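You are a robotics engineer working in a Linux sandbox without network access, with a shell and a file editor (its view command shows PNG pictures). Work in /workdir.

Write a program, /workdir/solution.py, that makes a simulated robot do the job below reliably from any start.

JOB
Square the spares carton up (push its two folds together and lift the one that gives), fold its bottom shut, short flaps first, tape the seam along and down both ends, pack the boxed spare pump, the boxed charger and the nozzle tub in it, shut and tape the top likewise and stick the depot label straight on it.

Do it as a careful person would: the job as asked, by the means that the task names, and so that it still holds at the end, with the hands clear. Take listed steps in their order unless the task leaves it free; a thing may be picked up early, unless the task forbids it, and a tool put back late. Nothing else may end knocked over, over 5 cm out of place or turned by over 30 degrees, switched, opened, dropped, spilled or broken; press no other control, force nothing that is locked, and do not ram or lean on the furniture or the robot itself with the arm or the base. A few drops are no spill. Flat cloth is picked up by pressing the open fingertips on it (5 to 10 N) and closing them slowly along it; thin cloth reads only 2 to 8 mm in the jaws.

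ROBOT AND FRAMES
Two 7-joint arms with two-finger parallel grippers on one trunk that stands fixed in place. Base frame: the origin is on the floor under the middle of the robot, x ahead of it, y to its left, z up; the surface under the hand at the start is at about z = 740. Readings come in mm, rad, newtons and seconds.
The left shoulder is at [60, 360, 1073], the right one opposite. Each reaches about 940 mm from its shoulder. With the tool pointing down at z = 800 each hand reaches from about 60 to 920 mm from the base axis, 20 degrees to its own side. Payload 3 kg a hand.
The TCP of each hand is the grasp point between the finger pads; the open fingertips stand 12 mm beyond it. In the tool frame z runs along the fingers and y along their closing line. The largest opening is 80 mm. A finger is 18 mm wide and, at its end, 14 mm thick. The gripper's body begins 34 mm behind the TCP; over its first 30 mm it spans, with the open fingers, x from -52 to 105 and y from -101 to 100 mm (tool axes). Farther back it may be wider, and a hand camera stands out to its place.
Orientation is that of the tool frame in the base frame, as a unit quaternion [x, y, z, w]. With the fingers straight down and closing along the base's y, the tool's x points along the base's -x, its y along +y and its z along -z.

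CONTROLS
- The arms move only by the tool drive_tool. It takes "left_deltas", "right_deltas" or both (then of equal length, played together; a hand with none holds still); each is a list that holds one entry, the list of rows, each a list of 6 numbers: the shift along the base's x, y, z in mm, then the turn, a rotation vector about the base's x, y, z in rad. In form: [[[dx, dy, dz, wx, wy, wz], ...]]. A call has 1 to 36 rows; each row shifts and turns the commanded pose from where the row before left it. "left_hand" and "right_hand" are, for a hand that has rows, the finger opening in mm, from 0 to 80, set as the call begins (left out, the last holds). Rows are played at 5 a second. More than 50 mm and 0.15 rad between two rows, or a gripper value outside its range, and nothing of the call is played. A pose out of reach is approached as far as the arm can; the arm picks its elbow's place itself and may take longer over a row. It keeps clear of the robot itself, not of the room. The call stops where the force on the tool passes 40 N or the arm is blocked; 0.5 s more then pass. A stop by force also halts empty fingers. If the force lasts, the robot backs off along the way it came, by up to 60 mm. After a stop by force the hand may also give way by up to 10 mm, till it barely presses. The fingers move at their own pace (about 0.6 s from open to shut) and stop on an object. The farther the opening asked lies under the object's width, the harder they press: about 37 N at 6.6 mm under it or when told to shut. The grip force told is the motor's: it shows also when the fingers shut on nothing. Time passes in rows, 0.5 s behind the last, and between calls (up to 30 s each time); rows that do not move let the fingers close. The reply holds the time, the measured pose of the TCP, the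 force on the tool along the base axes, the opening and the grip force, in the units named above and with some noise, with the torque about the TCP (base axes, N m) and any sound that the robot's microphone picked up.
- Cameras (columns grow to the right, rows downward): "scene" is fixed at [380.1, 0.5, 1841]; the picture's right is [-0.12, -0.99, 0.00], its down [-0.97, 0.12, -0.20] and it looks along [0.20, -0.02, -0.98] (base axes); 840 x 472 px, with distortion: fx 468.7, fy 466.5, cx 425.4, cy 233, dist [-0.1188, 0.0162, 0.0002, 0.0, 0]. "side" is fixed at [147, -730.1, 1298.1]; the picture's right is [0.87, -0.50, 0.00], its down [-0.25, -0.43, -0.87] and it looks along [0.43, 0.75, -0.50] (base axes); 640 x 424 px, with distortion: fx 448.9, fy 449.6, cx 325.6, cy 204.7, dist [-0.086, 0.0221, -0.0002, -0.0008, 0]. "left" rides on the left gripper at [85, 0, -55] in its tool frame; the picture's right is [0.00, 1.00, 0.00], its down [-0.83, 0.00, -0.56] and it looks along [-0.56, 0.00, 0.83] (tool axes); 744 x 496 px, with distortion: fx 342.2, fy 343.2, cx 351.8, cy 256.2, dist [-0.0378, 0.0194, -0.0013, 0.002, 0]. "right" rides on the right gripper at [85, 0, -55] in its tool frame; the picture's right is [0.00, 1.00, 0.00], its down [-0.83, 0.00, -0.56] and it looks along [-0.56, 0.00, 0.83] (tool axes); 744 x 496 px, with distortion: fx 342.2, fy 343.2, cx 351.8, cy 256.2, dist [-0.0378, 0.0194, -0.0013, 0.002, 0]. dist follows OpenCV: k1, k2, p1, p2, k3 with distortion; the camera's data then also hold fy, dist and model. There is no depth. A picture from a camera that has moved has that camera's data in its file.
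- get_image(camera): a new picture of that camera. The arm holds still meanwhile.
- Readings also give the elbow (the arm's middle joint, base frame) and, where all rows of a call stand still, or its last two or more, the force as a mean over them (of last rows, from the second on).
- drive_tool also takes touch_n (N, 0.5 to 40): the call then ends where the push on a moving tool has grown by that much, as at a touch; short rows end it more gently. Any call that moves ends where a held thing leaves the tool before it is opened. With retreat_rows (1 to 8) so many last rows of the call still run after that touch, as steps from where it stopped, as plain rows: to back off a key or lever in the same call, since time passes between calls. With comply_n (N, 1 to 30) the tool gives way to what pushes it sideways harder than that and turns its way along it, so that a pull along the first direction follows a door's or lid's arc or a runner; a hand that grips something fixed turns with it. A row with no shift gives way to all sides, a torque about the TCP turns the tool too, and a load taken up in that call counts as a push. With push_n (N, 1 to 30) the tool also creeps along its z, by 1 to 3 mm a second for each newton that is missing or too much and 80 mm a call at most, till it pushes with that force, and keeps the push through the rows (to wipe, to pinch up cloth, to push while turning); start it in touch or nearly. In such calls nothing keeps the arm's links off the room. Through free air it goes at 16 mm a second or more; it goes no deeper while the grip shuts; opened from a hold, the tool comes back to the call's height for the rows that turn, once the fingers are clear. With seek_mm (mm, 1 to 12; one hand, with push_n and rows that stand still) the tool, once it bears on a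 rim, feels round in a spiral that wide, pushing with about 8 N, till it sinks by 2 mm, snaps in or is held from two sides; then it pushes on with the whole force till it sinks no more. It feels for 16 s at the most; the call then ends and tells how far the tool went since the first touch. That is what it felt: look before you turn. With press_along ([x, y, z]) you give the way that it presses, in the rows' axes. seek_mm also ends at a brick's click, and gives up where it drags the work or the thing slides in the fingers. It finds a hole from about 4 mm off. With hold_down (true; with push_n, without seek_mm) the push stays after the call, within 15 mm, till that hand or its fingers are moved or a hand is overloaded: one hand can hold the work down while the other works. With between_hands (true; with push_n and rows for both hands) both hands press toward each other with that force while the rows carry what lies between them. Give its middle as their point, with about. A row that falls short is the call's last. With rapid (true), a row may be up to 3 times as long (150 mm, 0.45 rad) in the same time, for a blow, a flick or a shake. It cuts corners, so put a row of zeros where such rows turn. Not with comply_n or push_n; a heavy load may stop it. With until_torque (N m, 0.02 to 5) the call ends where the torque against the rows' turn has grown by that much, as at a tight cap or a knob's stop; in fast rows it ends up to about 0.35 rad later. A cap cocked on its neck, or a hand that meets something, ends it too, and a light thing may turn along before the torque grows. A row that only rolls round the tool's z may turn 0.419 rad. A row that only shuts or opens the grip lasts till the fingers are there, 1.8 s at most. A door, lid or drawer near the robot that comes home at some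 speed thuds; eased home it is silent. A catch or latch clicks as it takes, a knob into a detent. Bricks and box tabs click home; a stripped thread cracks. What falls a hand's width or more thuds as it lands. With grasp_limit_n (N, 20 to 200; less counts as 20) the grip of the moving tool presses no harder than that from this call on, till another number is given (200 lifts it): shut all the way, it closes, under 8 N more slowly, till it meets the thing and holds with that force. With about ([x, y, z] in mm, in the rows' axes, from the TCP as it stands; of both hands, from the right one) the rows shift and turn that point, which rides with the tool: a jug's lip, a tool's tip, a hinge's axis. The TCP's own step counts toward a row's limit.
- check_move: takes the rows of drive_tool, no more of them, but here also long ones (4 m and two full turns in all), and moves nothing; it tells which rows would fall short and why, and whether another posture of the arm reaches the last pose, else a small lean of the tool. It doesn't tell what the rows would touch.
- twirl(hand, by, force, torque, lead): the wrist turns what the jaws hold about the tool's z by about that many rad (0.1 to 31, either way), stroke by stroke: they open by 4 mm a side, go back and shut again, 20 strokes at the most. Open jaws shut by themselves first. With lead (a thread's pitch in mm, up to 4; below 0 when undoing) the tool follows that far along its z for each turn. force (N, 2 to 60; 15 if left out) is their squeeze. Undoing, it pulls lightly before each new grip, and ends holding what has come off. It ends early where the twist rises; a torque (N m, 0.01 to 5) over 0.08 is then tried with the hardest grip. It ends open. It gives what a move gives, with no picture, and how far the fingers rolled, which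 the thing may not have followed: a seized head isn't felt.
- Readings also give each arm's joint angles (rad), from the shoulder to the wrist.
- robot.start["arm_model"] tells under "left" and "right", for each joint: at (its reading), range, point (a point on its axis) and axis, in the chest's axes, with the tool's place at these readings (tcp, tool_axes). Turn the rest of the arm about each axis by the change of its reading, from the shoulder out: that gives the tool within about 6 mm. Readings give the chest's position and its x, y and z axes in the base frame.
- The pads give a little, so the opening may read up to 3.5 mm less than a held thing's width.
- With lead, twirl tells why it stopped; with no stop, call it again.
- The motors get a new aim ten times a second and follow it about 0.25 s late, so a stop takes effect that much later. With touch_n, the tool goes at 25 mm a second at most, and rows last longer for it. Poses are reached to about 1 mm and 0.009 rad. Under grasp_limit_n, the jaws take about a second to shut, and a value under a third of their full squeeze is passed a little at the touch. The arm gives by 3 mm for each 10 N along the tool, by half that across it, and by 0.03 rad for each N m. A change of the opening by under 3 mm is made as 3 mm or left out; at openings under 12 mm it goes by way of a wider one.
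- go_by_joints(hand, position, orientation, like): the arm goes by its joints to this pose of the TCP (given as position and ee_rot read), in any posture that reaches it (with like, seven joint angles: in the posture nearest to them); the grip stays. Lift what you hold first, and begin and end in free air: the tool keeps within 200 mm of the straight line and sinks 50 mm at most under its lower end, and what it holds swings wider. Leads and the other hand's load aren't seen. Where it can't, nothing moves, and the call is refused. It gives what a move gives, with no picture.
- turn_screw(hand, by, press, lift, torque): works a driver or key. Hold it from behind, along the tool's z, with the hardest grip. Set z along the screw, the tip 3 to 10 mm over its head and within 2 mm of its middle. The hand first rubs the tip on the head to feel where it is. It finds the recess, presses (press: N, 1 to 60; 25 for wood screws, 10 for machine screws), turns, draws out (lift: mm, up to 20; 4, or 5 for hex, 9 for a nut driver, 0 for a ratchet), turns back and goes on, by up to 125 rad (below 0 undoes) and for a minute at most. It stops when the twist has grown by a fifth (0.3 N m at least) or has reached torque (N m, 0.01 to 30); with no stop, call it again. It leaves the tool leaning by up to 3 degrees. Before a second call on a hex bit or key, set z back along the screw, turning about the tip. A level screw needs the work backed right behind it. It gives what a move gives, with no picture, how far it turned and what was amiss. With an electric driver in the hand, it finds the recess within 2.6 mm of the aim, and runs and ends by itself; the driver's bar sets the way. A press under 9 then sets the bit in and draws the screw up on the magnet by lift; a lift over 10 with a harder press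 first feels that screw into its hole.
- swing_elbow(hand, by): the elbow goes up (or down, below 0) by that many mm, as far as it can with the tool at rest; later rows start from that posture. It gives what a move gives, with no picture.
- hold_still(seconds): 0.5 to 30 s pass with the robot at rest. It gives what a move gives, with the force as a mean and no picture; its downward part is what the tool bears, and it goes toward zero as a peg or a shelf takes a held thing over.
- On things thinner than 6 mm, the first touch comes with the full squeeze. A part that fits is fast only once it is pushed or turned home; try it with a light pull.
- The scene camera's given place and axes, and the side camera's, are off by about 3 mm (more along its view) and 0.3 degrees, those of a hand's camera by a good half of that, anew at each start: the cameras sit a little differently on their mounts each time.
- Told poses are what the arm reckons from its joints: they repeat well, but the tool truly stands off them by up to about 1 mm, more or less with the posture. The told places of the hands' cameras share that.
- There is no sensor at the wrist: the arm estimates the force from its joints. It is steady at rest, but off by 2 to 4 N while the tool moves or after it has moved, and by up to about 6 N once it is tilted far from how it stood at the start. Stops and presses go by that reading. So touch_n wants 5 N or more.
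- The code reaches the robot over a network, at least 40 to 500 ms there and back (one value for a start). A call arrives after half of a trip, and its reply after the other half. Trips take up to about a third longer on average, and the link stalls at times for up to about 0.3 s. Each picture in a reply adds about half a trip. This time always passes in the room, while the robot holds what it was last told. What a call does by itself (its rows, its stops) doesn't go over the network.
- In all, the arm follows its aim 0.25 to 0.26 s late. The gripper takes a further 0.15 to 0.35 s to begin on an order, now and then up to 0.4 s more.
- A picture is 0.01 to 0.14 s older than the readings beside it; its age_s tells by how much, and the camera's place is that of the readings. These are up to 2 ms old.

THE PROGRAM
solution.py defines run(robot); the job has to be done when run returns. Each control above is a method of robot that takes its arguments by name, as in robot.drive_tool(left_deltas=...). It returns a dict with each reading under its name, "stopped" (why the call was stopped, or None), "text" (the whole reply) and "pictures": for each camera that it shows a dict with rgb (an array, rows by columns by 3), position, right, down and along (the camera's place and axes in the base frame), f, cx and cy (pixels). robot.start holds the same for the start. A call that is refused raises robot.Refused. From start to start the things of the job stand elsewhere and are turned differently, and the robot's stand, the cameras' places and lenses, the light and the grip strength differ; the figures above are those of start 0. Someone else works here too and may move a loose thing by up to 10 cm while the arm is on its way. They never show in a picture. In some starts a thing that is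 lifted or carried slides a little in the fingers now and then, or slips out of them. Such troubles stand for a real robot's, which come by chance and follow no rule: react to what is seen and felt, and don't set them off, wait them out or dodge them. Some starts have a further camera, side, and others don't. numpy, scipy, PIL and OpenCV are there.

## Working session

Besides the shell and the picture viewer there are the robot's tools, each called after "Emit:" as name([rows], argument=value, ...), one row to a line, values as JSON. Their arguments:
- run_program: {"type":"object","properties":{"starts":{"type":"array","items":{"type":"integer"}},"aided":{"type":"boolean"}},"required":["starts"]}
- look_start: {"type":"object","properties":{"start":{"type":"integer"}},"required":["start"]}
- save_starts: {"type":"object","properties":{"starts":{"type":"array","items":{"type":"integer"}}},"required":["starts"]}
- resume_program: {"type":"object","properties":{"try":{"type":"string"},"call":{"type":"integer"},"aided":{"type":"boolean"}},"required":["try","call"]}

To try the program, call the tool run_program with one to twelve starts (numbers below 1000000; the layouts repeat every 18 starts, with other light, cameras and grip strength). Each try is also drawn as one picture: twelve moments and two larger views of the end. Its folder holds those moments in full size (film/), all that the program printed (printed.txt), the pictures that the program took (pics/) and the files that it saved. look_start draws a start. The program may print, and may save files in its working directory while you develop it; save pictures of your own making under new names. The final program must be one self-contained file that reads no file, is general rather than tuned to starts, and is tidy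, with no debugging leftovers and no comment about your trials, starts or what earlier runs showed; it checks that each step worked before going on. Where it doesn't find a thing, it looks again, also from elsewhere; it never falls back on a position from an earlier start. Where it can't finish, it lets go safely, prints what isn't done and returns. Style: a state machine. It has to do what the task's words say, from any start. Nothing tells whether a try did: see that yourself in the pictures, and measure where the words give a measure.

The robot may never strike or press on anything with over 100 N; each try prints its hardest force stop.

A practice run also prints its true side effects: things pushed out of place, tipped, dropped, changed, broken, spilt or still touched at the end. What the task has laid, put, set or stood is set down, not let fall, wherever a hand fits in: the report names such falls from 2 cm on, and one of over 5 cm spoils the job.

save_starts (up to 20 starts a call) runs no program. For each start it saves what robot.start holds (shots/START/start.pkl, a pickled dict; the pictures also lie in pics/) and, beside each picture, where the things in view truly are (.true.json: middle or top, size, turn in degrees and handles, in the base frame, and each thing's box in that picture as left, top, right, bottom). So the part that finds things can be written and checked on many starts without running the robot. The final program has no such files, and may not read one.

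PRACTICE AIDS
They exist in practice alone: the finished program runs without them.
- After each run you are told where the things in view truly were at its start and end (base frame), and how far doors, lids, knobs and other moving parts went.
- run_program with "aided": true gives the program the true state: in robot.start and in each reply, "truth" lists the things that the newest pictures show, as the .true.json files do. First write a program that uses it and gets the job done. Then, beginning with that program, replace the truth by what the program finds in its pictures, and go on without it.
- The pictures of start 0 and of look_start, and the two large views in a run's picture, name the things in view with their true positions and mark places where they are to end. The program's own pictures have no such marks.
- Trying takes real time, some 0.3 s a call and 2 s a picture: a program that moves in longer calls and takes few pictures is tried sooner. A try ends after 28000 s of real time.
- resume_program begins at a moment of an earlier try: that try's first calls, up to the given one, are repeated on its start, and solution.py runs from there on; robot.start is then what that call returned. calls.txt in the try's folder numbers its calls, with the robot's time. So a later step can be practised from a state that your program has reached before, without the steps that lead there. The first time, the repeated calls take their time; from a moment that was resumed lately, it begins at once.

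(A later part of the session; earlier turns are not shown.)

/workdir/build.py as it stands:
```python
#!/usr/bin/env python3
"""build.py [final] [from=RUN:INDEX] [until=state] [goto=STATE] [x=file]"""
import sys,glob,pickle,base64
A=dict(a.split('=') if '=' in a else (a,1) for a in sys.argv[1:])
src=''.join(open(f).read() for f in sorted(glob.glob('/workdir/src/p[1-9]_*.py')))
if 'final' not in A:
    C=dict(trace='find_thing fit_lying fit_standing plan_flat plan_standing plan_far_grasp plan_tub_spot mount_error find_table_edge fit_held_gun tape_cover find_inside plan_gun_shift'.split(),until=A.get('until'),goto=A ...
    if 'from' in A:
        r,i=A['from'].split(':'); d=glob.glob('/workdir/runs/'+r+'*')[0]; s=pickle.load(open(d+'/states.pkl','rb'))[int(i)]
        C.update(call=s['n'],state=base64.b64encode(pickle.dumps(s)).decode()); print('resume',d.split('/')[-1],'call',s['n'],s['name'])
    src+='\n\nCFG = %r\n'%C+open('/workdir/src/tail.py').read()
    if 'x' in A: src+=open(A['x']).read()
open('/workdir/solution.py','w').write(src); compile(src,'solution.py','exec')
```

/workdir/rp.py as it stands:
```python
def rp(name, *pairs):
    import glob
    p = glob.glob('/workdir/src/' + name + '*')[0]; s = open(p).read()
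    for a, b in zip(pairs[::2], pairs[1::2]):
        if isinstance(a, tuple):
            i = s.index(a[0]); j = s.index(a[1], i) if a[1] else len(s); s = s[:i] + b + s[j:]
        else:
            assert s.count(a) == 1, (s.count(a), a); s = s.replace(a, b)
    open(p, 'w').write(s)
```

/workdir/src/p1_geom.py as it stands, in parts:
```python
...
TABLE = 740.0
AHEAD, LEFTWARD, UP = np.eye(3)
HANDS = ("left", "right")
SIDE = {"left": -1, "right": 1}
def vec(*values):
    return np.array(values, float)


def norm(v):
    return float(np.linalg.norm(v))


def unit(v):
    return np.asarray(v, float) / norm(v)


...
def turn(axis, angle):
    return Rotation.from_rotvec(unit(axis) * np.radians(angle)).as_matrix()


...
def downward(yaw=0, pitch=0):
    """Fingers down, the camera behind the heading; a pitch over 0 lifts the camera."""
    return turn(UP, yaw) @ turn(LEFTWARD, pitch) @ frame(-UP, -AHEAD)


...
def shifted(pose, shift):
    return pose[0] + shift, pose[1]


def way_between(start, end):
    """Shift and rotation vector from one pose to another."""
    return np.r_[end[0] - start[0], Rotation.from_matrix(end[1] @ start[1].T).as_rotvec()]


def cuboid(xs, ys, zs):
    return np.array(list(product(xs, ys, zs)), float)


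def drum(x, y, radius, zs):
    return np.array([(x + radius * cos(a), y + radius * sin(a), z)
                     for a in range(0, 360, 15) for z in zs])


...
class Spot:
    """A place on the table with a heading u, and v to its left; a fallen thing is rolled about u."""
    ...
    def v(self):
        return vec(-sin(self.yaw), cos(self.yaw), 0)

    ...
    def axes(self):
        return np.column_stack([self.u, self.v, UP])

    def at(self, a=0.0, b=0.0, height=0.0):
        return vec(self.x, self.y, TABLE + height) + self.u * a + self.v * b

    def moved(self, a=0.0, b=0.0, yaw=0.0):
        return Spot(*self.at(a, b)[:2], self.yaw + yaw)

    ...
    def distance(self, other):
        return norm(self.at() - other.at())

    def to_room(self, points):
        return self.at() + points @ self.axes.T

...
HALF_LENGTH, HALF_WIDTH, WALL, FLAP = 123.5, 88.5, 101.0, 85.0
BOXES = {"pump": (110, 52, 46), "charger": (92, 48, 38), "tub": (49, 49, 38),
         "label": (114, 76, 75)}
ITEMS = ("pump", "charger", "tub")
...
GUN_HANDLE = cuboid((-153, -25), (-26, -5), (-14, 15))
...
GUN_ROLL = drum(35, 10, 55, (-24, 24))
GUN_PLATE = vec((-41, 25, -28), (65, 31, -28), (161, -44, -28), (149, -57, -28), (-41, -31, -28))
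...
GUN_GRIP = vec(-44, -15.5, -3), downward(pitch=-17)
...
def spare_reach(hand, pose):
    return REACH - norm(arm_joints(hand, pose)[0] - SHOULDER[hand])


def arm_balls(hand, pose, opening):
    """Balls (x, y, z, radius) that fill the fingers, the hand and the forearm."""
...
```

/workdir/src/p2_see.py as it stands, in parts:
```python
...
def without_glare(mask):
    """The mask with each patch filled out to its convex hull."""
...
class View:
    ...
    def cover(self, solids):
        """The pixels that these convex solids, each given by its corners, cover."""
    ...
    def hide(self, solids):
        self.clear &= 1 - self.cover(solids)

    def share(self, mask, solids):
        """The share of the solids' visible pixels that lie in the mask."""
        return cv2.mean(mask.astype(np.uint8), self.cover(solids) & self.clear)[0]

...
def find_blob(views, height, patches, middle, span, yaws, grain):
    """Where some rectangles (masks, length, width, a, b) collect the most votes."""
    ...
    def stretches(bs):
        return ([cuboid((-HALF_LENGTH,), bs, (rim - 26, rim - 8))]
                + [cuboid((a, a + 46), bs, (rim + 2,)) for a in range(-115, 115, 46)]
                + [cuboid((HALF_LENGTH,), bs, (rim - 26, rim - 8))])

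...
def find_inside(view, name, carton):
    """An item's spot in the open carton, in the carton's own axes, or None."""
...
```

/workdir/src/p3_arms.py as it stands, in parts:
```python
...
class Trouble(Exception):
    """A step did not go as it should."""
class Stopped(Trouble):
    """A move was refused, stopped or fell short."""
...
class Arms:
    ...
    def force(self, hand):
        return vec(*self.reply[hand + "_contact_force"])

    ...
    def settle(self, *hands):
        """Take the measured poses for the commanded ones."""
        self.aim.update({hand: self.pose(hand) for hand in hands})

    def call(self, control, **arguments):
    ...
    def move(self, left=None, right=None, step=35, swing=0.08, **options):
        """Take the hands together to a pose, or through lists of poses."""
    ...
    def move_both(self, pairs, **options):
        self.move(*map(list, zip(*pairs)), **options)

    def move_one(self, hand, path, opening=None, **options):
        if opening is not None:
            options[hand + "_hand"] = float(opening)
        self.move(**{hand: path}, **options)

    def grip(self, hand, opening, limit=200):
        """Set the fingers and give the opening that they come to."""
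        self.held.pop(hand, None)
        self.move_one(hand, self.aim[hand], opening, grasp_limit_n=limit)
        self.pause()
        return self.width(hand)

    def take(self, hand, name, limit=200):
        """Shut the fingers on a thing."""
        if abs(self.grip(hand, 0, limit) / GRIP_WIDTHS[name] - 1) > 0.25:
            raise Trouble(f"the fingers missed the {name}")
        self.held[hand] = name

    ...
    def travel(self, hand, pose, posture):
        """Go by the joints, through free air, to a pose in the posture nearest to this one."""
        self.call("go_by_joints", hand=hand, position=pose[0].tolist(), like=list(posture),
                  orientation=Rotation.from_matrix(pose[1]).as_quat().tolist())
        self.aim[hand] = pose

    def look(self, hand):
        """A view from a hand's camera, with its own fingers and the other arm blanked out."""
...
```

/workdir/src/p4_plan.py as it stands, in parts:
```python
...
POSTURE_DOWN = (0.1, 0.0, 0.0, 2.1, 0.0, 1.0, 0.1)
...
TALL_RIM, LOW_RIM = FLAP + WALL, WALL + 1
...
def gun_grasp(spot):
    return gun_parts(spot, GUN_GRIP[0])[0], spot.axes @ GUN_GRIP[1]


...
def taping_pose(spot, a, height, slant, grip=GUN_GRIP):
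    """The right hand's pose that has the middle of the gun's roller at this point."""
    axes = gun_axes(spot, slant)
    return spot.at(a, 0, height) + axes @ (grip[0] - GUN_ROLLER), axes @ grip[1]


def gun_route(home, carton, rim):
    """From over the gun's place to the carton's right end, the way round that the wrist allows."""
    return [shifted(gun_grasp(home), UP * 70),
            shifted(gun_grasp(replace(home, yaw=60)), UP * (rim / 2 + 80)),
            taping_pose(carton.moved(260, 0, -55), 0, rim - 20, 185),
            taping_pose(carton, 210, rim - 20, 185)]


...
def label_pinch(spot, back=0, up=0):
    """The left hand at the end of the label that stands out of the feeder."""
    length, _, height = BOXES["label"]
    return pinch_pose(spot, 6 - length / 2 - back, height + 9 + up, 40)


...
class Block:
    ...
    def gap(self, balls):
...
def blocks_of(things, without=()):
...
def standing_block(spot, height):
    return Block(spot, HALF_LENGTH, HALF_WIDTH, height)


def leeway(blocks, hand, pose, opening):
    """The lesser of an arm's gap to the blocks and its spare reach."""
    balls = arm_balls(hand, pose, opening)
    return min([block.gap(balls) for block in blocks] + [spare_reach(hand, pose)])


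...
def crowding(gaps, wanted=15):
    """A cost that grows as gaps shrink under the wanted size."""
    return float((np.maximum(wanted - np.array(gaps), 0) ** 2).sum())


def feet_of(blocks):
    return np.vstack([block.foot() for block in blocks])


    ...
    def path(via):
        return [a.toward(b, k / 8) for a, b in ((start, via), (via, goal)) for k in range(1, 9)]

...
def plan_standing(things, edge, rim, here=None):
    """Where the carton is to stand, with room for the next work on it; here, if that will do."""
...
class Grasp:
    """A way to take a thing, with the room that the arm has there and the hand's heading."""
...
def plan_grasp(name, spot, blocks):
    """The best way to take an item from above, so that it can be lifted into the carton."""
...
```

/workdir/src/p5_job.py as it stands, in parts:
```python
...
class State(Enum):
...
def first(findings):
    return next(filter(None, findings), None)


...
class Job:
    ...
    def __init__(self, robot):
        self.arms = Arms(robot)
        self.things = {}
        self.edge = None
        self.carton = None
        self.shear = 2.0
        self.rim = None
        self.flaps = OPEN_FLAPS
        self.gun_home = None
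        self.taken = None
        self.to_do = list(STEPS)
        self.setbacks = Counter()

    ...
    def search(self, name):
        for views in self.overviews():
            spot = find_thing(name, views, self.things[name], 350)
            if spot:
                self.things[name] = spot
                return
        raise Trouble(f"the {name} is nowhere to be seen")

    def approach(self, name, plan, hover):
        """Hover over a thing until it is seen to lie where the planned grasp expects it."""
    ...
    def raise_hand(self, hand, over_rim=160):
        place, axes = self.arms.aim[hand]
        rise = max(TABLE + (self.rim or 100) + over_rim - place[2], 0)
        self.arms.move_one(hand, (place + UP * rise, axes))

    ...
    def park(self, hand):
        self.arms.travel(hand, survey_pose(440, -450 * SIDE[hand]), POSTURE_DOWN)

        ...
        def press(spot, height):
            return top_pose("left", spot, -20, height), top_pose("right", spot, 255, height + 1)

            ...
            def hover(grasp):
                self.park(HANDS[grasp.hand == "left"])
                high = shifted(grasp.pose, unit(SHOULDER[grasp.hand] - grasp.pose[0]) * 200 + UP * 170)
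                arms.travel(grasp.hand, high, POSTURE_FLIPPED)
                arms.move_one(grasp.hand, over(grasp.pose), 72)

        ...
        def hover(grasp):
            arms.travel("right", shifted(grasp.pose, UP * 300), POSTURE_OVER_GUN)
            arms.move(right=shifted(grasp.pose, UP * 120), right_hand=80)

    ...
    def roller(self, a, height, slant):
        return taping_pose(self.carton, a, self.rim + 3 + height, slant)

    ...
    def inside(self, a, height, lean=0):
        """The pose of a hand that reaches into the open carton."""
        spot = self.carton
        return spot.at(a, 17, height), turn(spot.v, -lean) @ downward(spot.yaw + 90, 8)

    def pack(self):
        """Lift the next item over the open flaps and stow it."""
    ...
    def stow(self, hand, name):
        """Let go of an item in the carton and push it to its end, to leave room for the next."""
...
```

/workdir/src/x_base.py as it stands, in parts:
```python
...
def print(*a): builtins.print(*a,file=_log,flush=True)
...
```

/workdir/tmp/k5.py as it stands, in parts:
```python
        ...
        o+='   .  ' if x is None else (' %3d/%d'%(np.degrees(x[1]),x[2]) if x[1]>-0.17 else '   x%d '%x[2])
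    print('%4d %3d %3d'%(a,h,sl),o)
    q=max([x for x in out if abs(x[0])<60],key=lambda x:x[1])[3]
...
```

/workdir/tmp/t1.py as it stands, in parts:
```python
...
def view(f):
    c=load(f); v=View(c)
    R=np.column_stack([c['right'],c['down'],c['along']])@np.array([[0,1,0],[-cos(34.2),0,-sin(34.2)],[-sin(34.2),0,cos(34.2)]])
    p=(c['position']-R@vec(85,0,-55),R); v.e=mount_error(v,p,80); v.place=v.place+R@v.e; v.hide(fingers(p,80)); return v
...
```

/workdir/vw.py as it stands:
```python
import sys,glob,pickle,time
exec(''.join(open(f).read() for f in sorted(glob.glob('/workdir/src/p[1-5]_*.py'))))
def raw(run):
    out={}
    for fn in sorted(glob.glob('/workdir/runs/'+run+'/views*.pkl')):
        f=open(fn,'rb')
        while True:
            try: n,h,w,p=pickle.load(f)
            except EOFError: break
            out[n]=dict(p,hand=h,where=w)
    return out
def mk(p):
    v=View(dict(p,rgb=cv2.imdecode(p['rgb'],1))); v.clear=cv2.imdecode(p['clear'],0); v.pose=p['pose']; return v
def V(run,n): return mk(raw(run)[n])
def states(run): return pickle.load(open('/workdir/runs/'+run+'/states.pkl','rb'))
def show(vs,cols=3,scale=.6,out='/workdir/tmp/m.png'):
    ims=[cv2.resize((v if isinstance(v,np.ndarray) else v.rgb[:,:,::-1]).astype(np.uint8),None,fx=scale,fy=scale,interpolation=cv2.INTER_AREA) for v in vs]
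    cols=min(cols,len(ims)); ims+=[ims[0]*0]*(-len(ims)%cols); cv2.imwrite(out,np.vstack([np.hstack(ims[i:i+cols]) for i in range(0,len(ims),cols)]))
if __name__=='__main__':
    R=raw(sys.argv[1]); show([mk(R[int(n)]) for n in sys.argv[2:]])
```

```bash
cd /workdir && cat > tmp/c9.py <<'E'
import sys; sys.path.insert(0,'/workdir')
from vw import *
import kin
np.set_printoptions(precision=1,suppress=True,linewidth=200)
pts=np.vstack([GUN_HANDLE,GUN_ROLL,GUN_PLATE,GUN_PLATE*(1,1,-1),drum(141,-50.5,15,(-26,26))])
def r2(home,carton,rim):
    return [shifted(gun_grasp(home), UP * 60), shifted(gun_grasp(replace(home, yaw=60)), UP * 110),
            taping_pose(carton.moved(260, 60, -55), 0, 75, 185), taping_pose(carton, 210, 80, 185)]
def check(route,C,rim):
    g=h=1e9; arm=1e9; xs=[]
    for a,b in zip(route,route[1:]):
        w=way_between(a,b)
        for k in np.linspace(0,1,15):
            p=a[0]+w[:3]*k; R=Rotation.from_rotvec(w[3:]*k).as_matrix()@a[1]; G=R@GUN_GRIP[1].T
            P=p+(pts-GUN_GRIP[0])@G.T; B=standing_block(C,rim+40)
            g=min(g,B.gap(np.c_[P,0*P[:,0]])); h=min(h,P[:,2].min()-TABLE); arm=min(arm,B.gap(arm_balls('right',(p,R),22)))
    return '%4d %3d %3d'%(g,h,arm)
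for d in sorted(glob.glob('runs/06[89]*')):
    S=states(d[5:]); seen=set()
    for s in S:
        j=s['job']
        if s['name']=='tape' and j['rim'] not in seen:
            seen.add(j['rim']); C=Spot(*j['carton'][1:]); H=Spot(*j['gun_home'][1:])
            print(d[-2:],j['rim'],j['edge'],vec(C.x,C.y,C.yaw),vec(H.x,H.y,H.yaw),check(gun_route(H,C,j['rim']),C,j['rim']),'|',check(r2(H,C,j['rim']),C,j['rim']))
E
python3 tmp/c9.py
```

```text
42 186.0 368.0 [ 529.5 -234.4  -66.8] [ 619.  -609.5  -12.5]   71  71  74 |   71  43  28
43 186.0 418.0 [ 562.8 -200.3  -67.5] [ 655.1 -549.4   16.5]   64  71  85 |   64  43  32
44 186.0 420.0 [ 567.2 -185.4  -67.4] [ 672.5 -561.3    4.9]   71  71  87 |   71  43  35
46 186.0 418.0 [ 549.1 -203.8  -79.3] [ 638.9 -543.    27.4]   55  71  94 |   55  41  41
47 186.0 420.0 [ 561.8 -212.1  -67.6] [ 694.5 -508.1   13.1]   49  71  83 |   50  43  29
45 186.0 368.0 [ 545.7 -208.8  -67.2] [ 648.5 -565.5    2.7]   69  71  80 |   69  43  32
45 102.0 368.0 [ 539.3 -194.6  -68.4] [ 649.4 -565.1    3.2]   71  53 123 |   71  43 111
46 186.0 418.0 [ 549.1 -201.6  -78.8] [ 638.8 -543.3   27.5]   56  71  93 |   56  41  41
48 186.0 420.0 [ 566.5 -171.9  -67.1] [ 714.9 -519.     4.1]   71  71  90 |   71  43  37
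48 102.0 420.0 [ 561.1 -188.9  -68.5] [ 716.6 -520.6    4.6]   67  53 121 |   67  43 109
49 186.0 418.0 [ 532.8 -213.4  -90.7] [ 677.4 -516.5   12.3]   30  71 104 |   43  39  41
49 102.0 418.0 [ 558.1 -171.   -68.1] [ 680.4 -515.8   12.7]   67  53 123 |   67  43 111
51 186.0 470.0 [ 586.6 -186.1  -79.2] [ 698.3 -520.5   34. ]   54  71 102 |   56  41  41
52 186.0 418.0 [ 549.5 -161.   -79.7] [ 691.8 -467.9  -11.7]   43  71  98 |   49  41  41
52 102.0 418.0 [ 558.8 -174.9  -68.4] [ 694.  -467.5  -11.8]   47  53  89 |   48  43  87
53 186.0 420.0 [ 567.7 -185.8  -67.1] [ 699.1 -550.9   36.2]   71  71  87 |   71  43  34
53 102.0 420.0 [ 565.9 -173.   -69.7] [ 699.2 -550.6   37.2]   71  53 124 |   71  43 113
```

```bash
cd /workdir && python3 - <<'E'
from rp import rp
rp('p2', ('''    mask = {"pump": view.green | view.grey''', '''    spot, score = find_blob([view], height + 7'''),
'''    within = view.cover([carton.to_room(cuboid((-118, 118), (-83, 83), (height + 7,)))]) > 0
    pale = view.tone < 0.65 * np.percentile(view.tone[within], 60)
    mask = within & {"pump": pale, "charger": pale & ~without_glare(view.green & within),
                     "tub": view.yellow}[name]
''',
'''        redness, yellowness = red - green, green - blue
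''', '''        redness, yellowness, self.tone = red - green, green - blue, red - blue
''', '(red - blue > 0.22)', '(self.tone > 0.22)', '(red - blue > 0.8)', '(self.tone > 0.8)',
'''        return vec(*[cv2.mean(view.log[:, :, 0] - view.log[:, :, 2],
                              view.cover([spot.to_room(part)]))[0] for part in stretches(bs)])
''', '''        return vec(*[cv2.mean(view.tone, view.cover([spot.to_room(part)]))[0]
                     for part in stretches(bs)])
''', ('    def share(self', '    def flatten'), '')
rp('p3', ('    def move(self', '    @contextmanager'), '''    def move(self, left=None, right=None, step=35, swing=0.08, **options):
        """Take the hands together to a pose, or through lists of poses."""
        paths = {hand: path if isinstance(path, list) else [path]
                 for hand, path in zip(HANDS, (left, right)) if path is not None}
        self.play(paths, step, swing, **options)
        for hand, path in paths.items():
            for _ in range(2):
                if self.lags(hand) and self.distance(hand, path[-1]) < 60:
                    self.settle(hand)
                    self.play({hand: path[-1:] * 4}, 4, 0.03)
            if self.lags(hand):
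                self.settle(hand)
                raise Stopped(f"the {hand} hand fell short by {self.distance(hand, path[-1]):.0f} mm")

    def lags(self, hand):
        miss = way_between(self.pose(hand), self.aim[hand])
        return norm(miss[:3]) > 7 + 0.6 * norm(self.force(hand)) or norm(miss[3:]) > 0.17

    def play(self, paths, step, swing, **options):
        rows = {hand: [] for hand in paths}
        for index in range(max(map(len, paths.values()))):
            legs = {hand: way_between(self.aim[hand], path[min(index, len(path) - 1)])
                    for hand, path in paths.items()}
            count = 1 + int(max(max(norm(leg[:3]) / step, norm(leg[3:]) / swing)
                                for leg in legs.values()))
            for _ in range(count):
                for hand, leg in legs.items():
                    row, (place, axes) = leg / count, self.aim[hand]
                    rows[hand].append(row.tolist())
                    self.aim[hand] = place + row[:3], Rotation.from_rotvec(row[3:]).as_matrix() @ axes
                self.trail.append(dict(self.aim))
        for begin in range(0, max(map(len, rows.values())), 36):
            self.call("drive_tool", **options,
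                      **{hand + "_deltas": [rows[hand][begin:begin + 36]] for hand in paths})

''', '''        other = HANDS[hand == "left"]
''', '''        if self.held.get(hand) in ITEMS:
            length, width, height = BOXES[self.held[hand]]
            load = cuboid(vec(-1, 1) * (length / 2 + 16), vec(-1, 1) * width / 2, (-14, height))
            view.hide([place + load @ axes.T])
        other = HANDS[hand == "left"]
''', 'with its own fingers and the other arm blanked out', 'with its fingers, its load and the other arm blanked out')
rp('p4', ('def gun_route', 'def crossed_pose'), '''def gun_route(home, carton):
    """From over the gun's place to the carton's right end, the way round that the wrist allows."""
    return [shifted(gun_grasp(home), UP * 60), shifted(gun_grasp(replace(home, yaw=60)), UP * 115),
            taping_pose(carton.moved(260, 60, -55), 0, 80, 185), taping_pose(carton, 210, 82, 185)]


''', '''def crossed_pose''', '''def inside_pose(carton, a, height, lean=0):
    """A hand in or over the open carton, which has room for it only this way round."""
    return carton.at(a, 17, height), turn(carton.v, -lean) @ downward(carton.yaw + 90, 8)


def crossed_pose''',
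'TALL_RIM, LOW_RIM = FLAP + WALL, WALL + 1\n', 'TALL_RIM, LOW_RIM = FLAP + WALL, WALL + 1\nOVER_FLAPS = 247\n',
'''        if not packing:
            pairs += [(crossed''', '''        if packing:
            gaps += [spare_reach(errand.hand, inside_pose(spot, 0, OVER_FLAPS)) - 5 for errand in errands]
        else:
            pairs += [(crossed''',
'''def plan_gun_shift''', '''def plan_push(name, spot, grasp, blocks, edge):
    """Poses from and to which shut fingers push a hemmed-in item free, and where it ends."""
    length, width, height = BOXES[name]
    ways = []
    for slew, far in product((0, 90, 180, 270), (40, 65, 90, 120)):
        way = replace(spot, yaw=grasp.yaw + slew)
        goal = replace(way.moved(far), yaw=spot.yaw)
        feet = feet_of(blocks_of({name: goal}))
        gaps = [plan_grasp(name, goal, blocks).gap - 5, goal.x - edge - 40]
        gaps += [block.gap(feet) for block in blocks]
        back = (width if slew % 180 else length) / 2 + 12
        for yaw in grasp.yaw + vec(-180, -90, 0, 90, 180):
            if abs(yaw - 60 * SIDE[grasp.hand]) < 135:
                poses = [(way.at(a - back, 0, height - 6), downward(yaw)) for a in (-16, far / 2, far)]
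                room = min(leeway(blocks, grasp.hand, pose, 0) for pose in poses)
                ways.append((crowding(gaps + [room] * 3) + far / 5 + abs(yaw - grasp.yaw) / 5,
                             [Grasp(grasp.hand, pose, room, yaw) for pose in poses[::2]] + [goal]))
    return min(ways, key=lambda way: way[0])[1]


def plan_gun_shift''')
rp('p5', 'arms.move(right=gun_route(self.gun_home, self.carton, self.rim), step=20)', 'arms.move(right=gun_route(self.gun_home, self.carton), step=20)',
'route = gun_route(self.gun_home, self.carton, self.rim) + [', 'route = gun_route(self.gun_home, self.carton) + [',
'roller(190, -20, 185), roller(160', 'roller(190, 20 - tail, 185), roller(160',
'''        self.arms.move(*press(self.carton, 6), step=5)
        self.arms.move_both([press(spot, 6) for spot in path]''', '''        self.arms.move(*press(self.carton, 4), step=5)
        self.arms.move_both([press(spot, 4) for spot in path]''',
'"charger": (-1, 6, 20)', '"charger": (-1, 8, 22)',
('    def inside(self', '    def pack(self)'), '''    def inside(self, a, height, lean=0):
        return inside_pose(self.carton, a, height, lean)

''',
('''        if name == "tub" and plan_grasp''', '''        hand = grasp.hand
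        arms.move_one(hand, [shifted(grasp.pose, UP * 50)'''), '''        if name == "tub" and plan_grasp(name, self.things[name], blocks).gap < 4:
            return State.FETCH_TUB
        for _ in range(3):
            grasp = self.approach(name, lambda spot: plan_grasp(name, spot, blocks),
                                  lambda grasp: self.hover(grasp, 110))
            if leeway(blocks, grasp.hand, grasp.pose, 76) > 2:
                break
            self.push_free(name, grasp, blocks)
        else:
            raise Trouble(f"there is no room to take the {name}")
''', 'start.at(height=245)', 'start.at(height=OVER_FLAPS)', 'arms.move_one(hand, [(spot.at(height=255), downward(spot.yaw, 8)) for spot in carry])',
'arms.move_one(hand, [(spot.at(height=OVER_FLAPS), downward(spot.yaw, 8)) for spot in carry])',
'''    def set_down(self''', '''    def push_free(self, name, grasp, blocks):
        start, end, goal = plan_push(name, self.things[name], grasp, blocks, self.edge)
        self.raise_hand(grasp.hand)
        if start.gap < 0:
            raise Trouble(f"there is no room to push the {name} free")
        self.hover(start, 110)
        self.arms.grip(grasp.hand, 0)
        self.arms.move_one(grasp.hand, [start.pose, end.pose], step=10)
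        self.things[name] = goal
        self.arms.move_one(grasp.hand, shifted(end.pose, unit(start.pose[0] - end.pose[0]) * 10))
        self.raise_hand(grasp.hand)

    def set_down(self''',
('''            arms.move_one(hand, inside(-16 * side''', '''            for opening in (30, 55, 78)'''),
'''            arms.move_one(hand, inside(-24 * side, height + 32, -10 * side), 0, step=8, swing=0.05)
            arms.move_one(hand, [inside(-24 * side, height, -10 * side),
                                 inside(10 * side, height - 4)], step=5, swing=0.04)
''', '[inside(0, 80), inside(0, 260)]', '[inside(0, 80), inside(0, OVER_FLAPS)]',
('''        self.park("right")
        arms.travel("left", inside(0, 260)''', '''        if spot is None:
            self.search(name)
            self.taken'''), '''        self.park("left")
        arms.travel("right", inside(0, OVER_FLAPS + 30), POSTURE_DOWN)
        spot = find_inside(arms.look("right"), name, self.carton)
''', ('''        arms.move(left=[inside(0, height + 45)''', '    # ---- labelling'), '''        arms.move(right=[inside(0, height + 45), inside(a, height + 25, lean)], right_hand=80, step=15)
        arms.move(right=inside(a, height + abs(lean) / 2, lean), step=4)
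        arms.take("right", name, limit=20)
        self.set_down("right", name)
        return self.stow("right", name)

''',
('''        def hover(_):''', '''        self.approach("label"'''), '''        def hover(_):
            spot = self.things["label"]
            poses = [(spot.at(-10 - 2.5 * k, 0, 170), downward(spot.yaw, 10 - k)) for k in range(0, 31, 5)]
            pose = first(pose for pose in poses if spare_reach("left", pose) > 20) or poses[-1]
            arms.travel("left", shifted(pose, UP * 100 - AHEAD * 60), POSTURE_DOWN)
            arms.move(left=pose, left_hand=80)

''')
E
sed -i 's/find_inside plan_gun_shift/find_inside plan_gun_shift plan_push/' build.py
cat > tmp/c8.py <<'E'
import sys; sys.path.insert(0,'/workdir')
from vw import *
np.set_printoptions(precision=1,suppress=True)
S=states('069_start51'); j=S[27]['job']; th={k:Spot(*v[1:]) for k,v in j['things'].items()}; C=Spot(*j['carton'][1:])
print(spare_reach('left',inside_pose(C,0,255)),plan_standing(th,470,102))
blocks=blocks_of(th,['charger'])+[standing_block(C,187)]
g=plan_grasp('charger',th['charger'],blocks); t=time.time(); a,b,goal=plan_push('charger',th['charger'],g,blocks,470); print(a.pose[0],b.pose[0],a.gap,a.yaw,goal,plan_grasp('charger',goal,blocks).gap,time.time()-t)
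print([round(spare_reach('left',p)) for p in (label_pinch(th['label']),label_pinch(th['label'],15,190),label_pinch(th['label'],50,140))])
E
python3 tmp/c8.py; ./build.py && python3 mock.py 2
```

```text
-14.970221487786716 Spot(x=580, y=-155, yaw=-90, roll=0)
[692.4  87.2 772. ] [733.8 184.8 772. ] 2.435973692080129 -23.0 Spot(x=np.float64(756.4693837045911), y=np.float64(238.16103145639497), yaw=67.0, roll=0) 21.19018779451099 1.0101823806762695
[132, 168, 196]
['296:0', '449:8']
```

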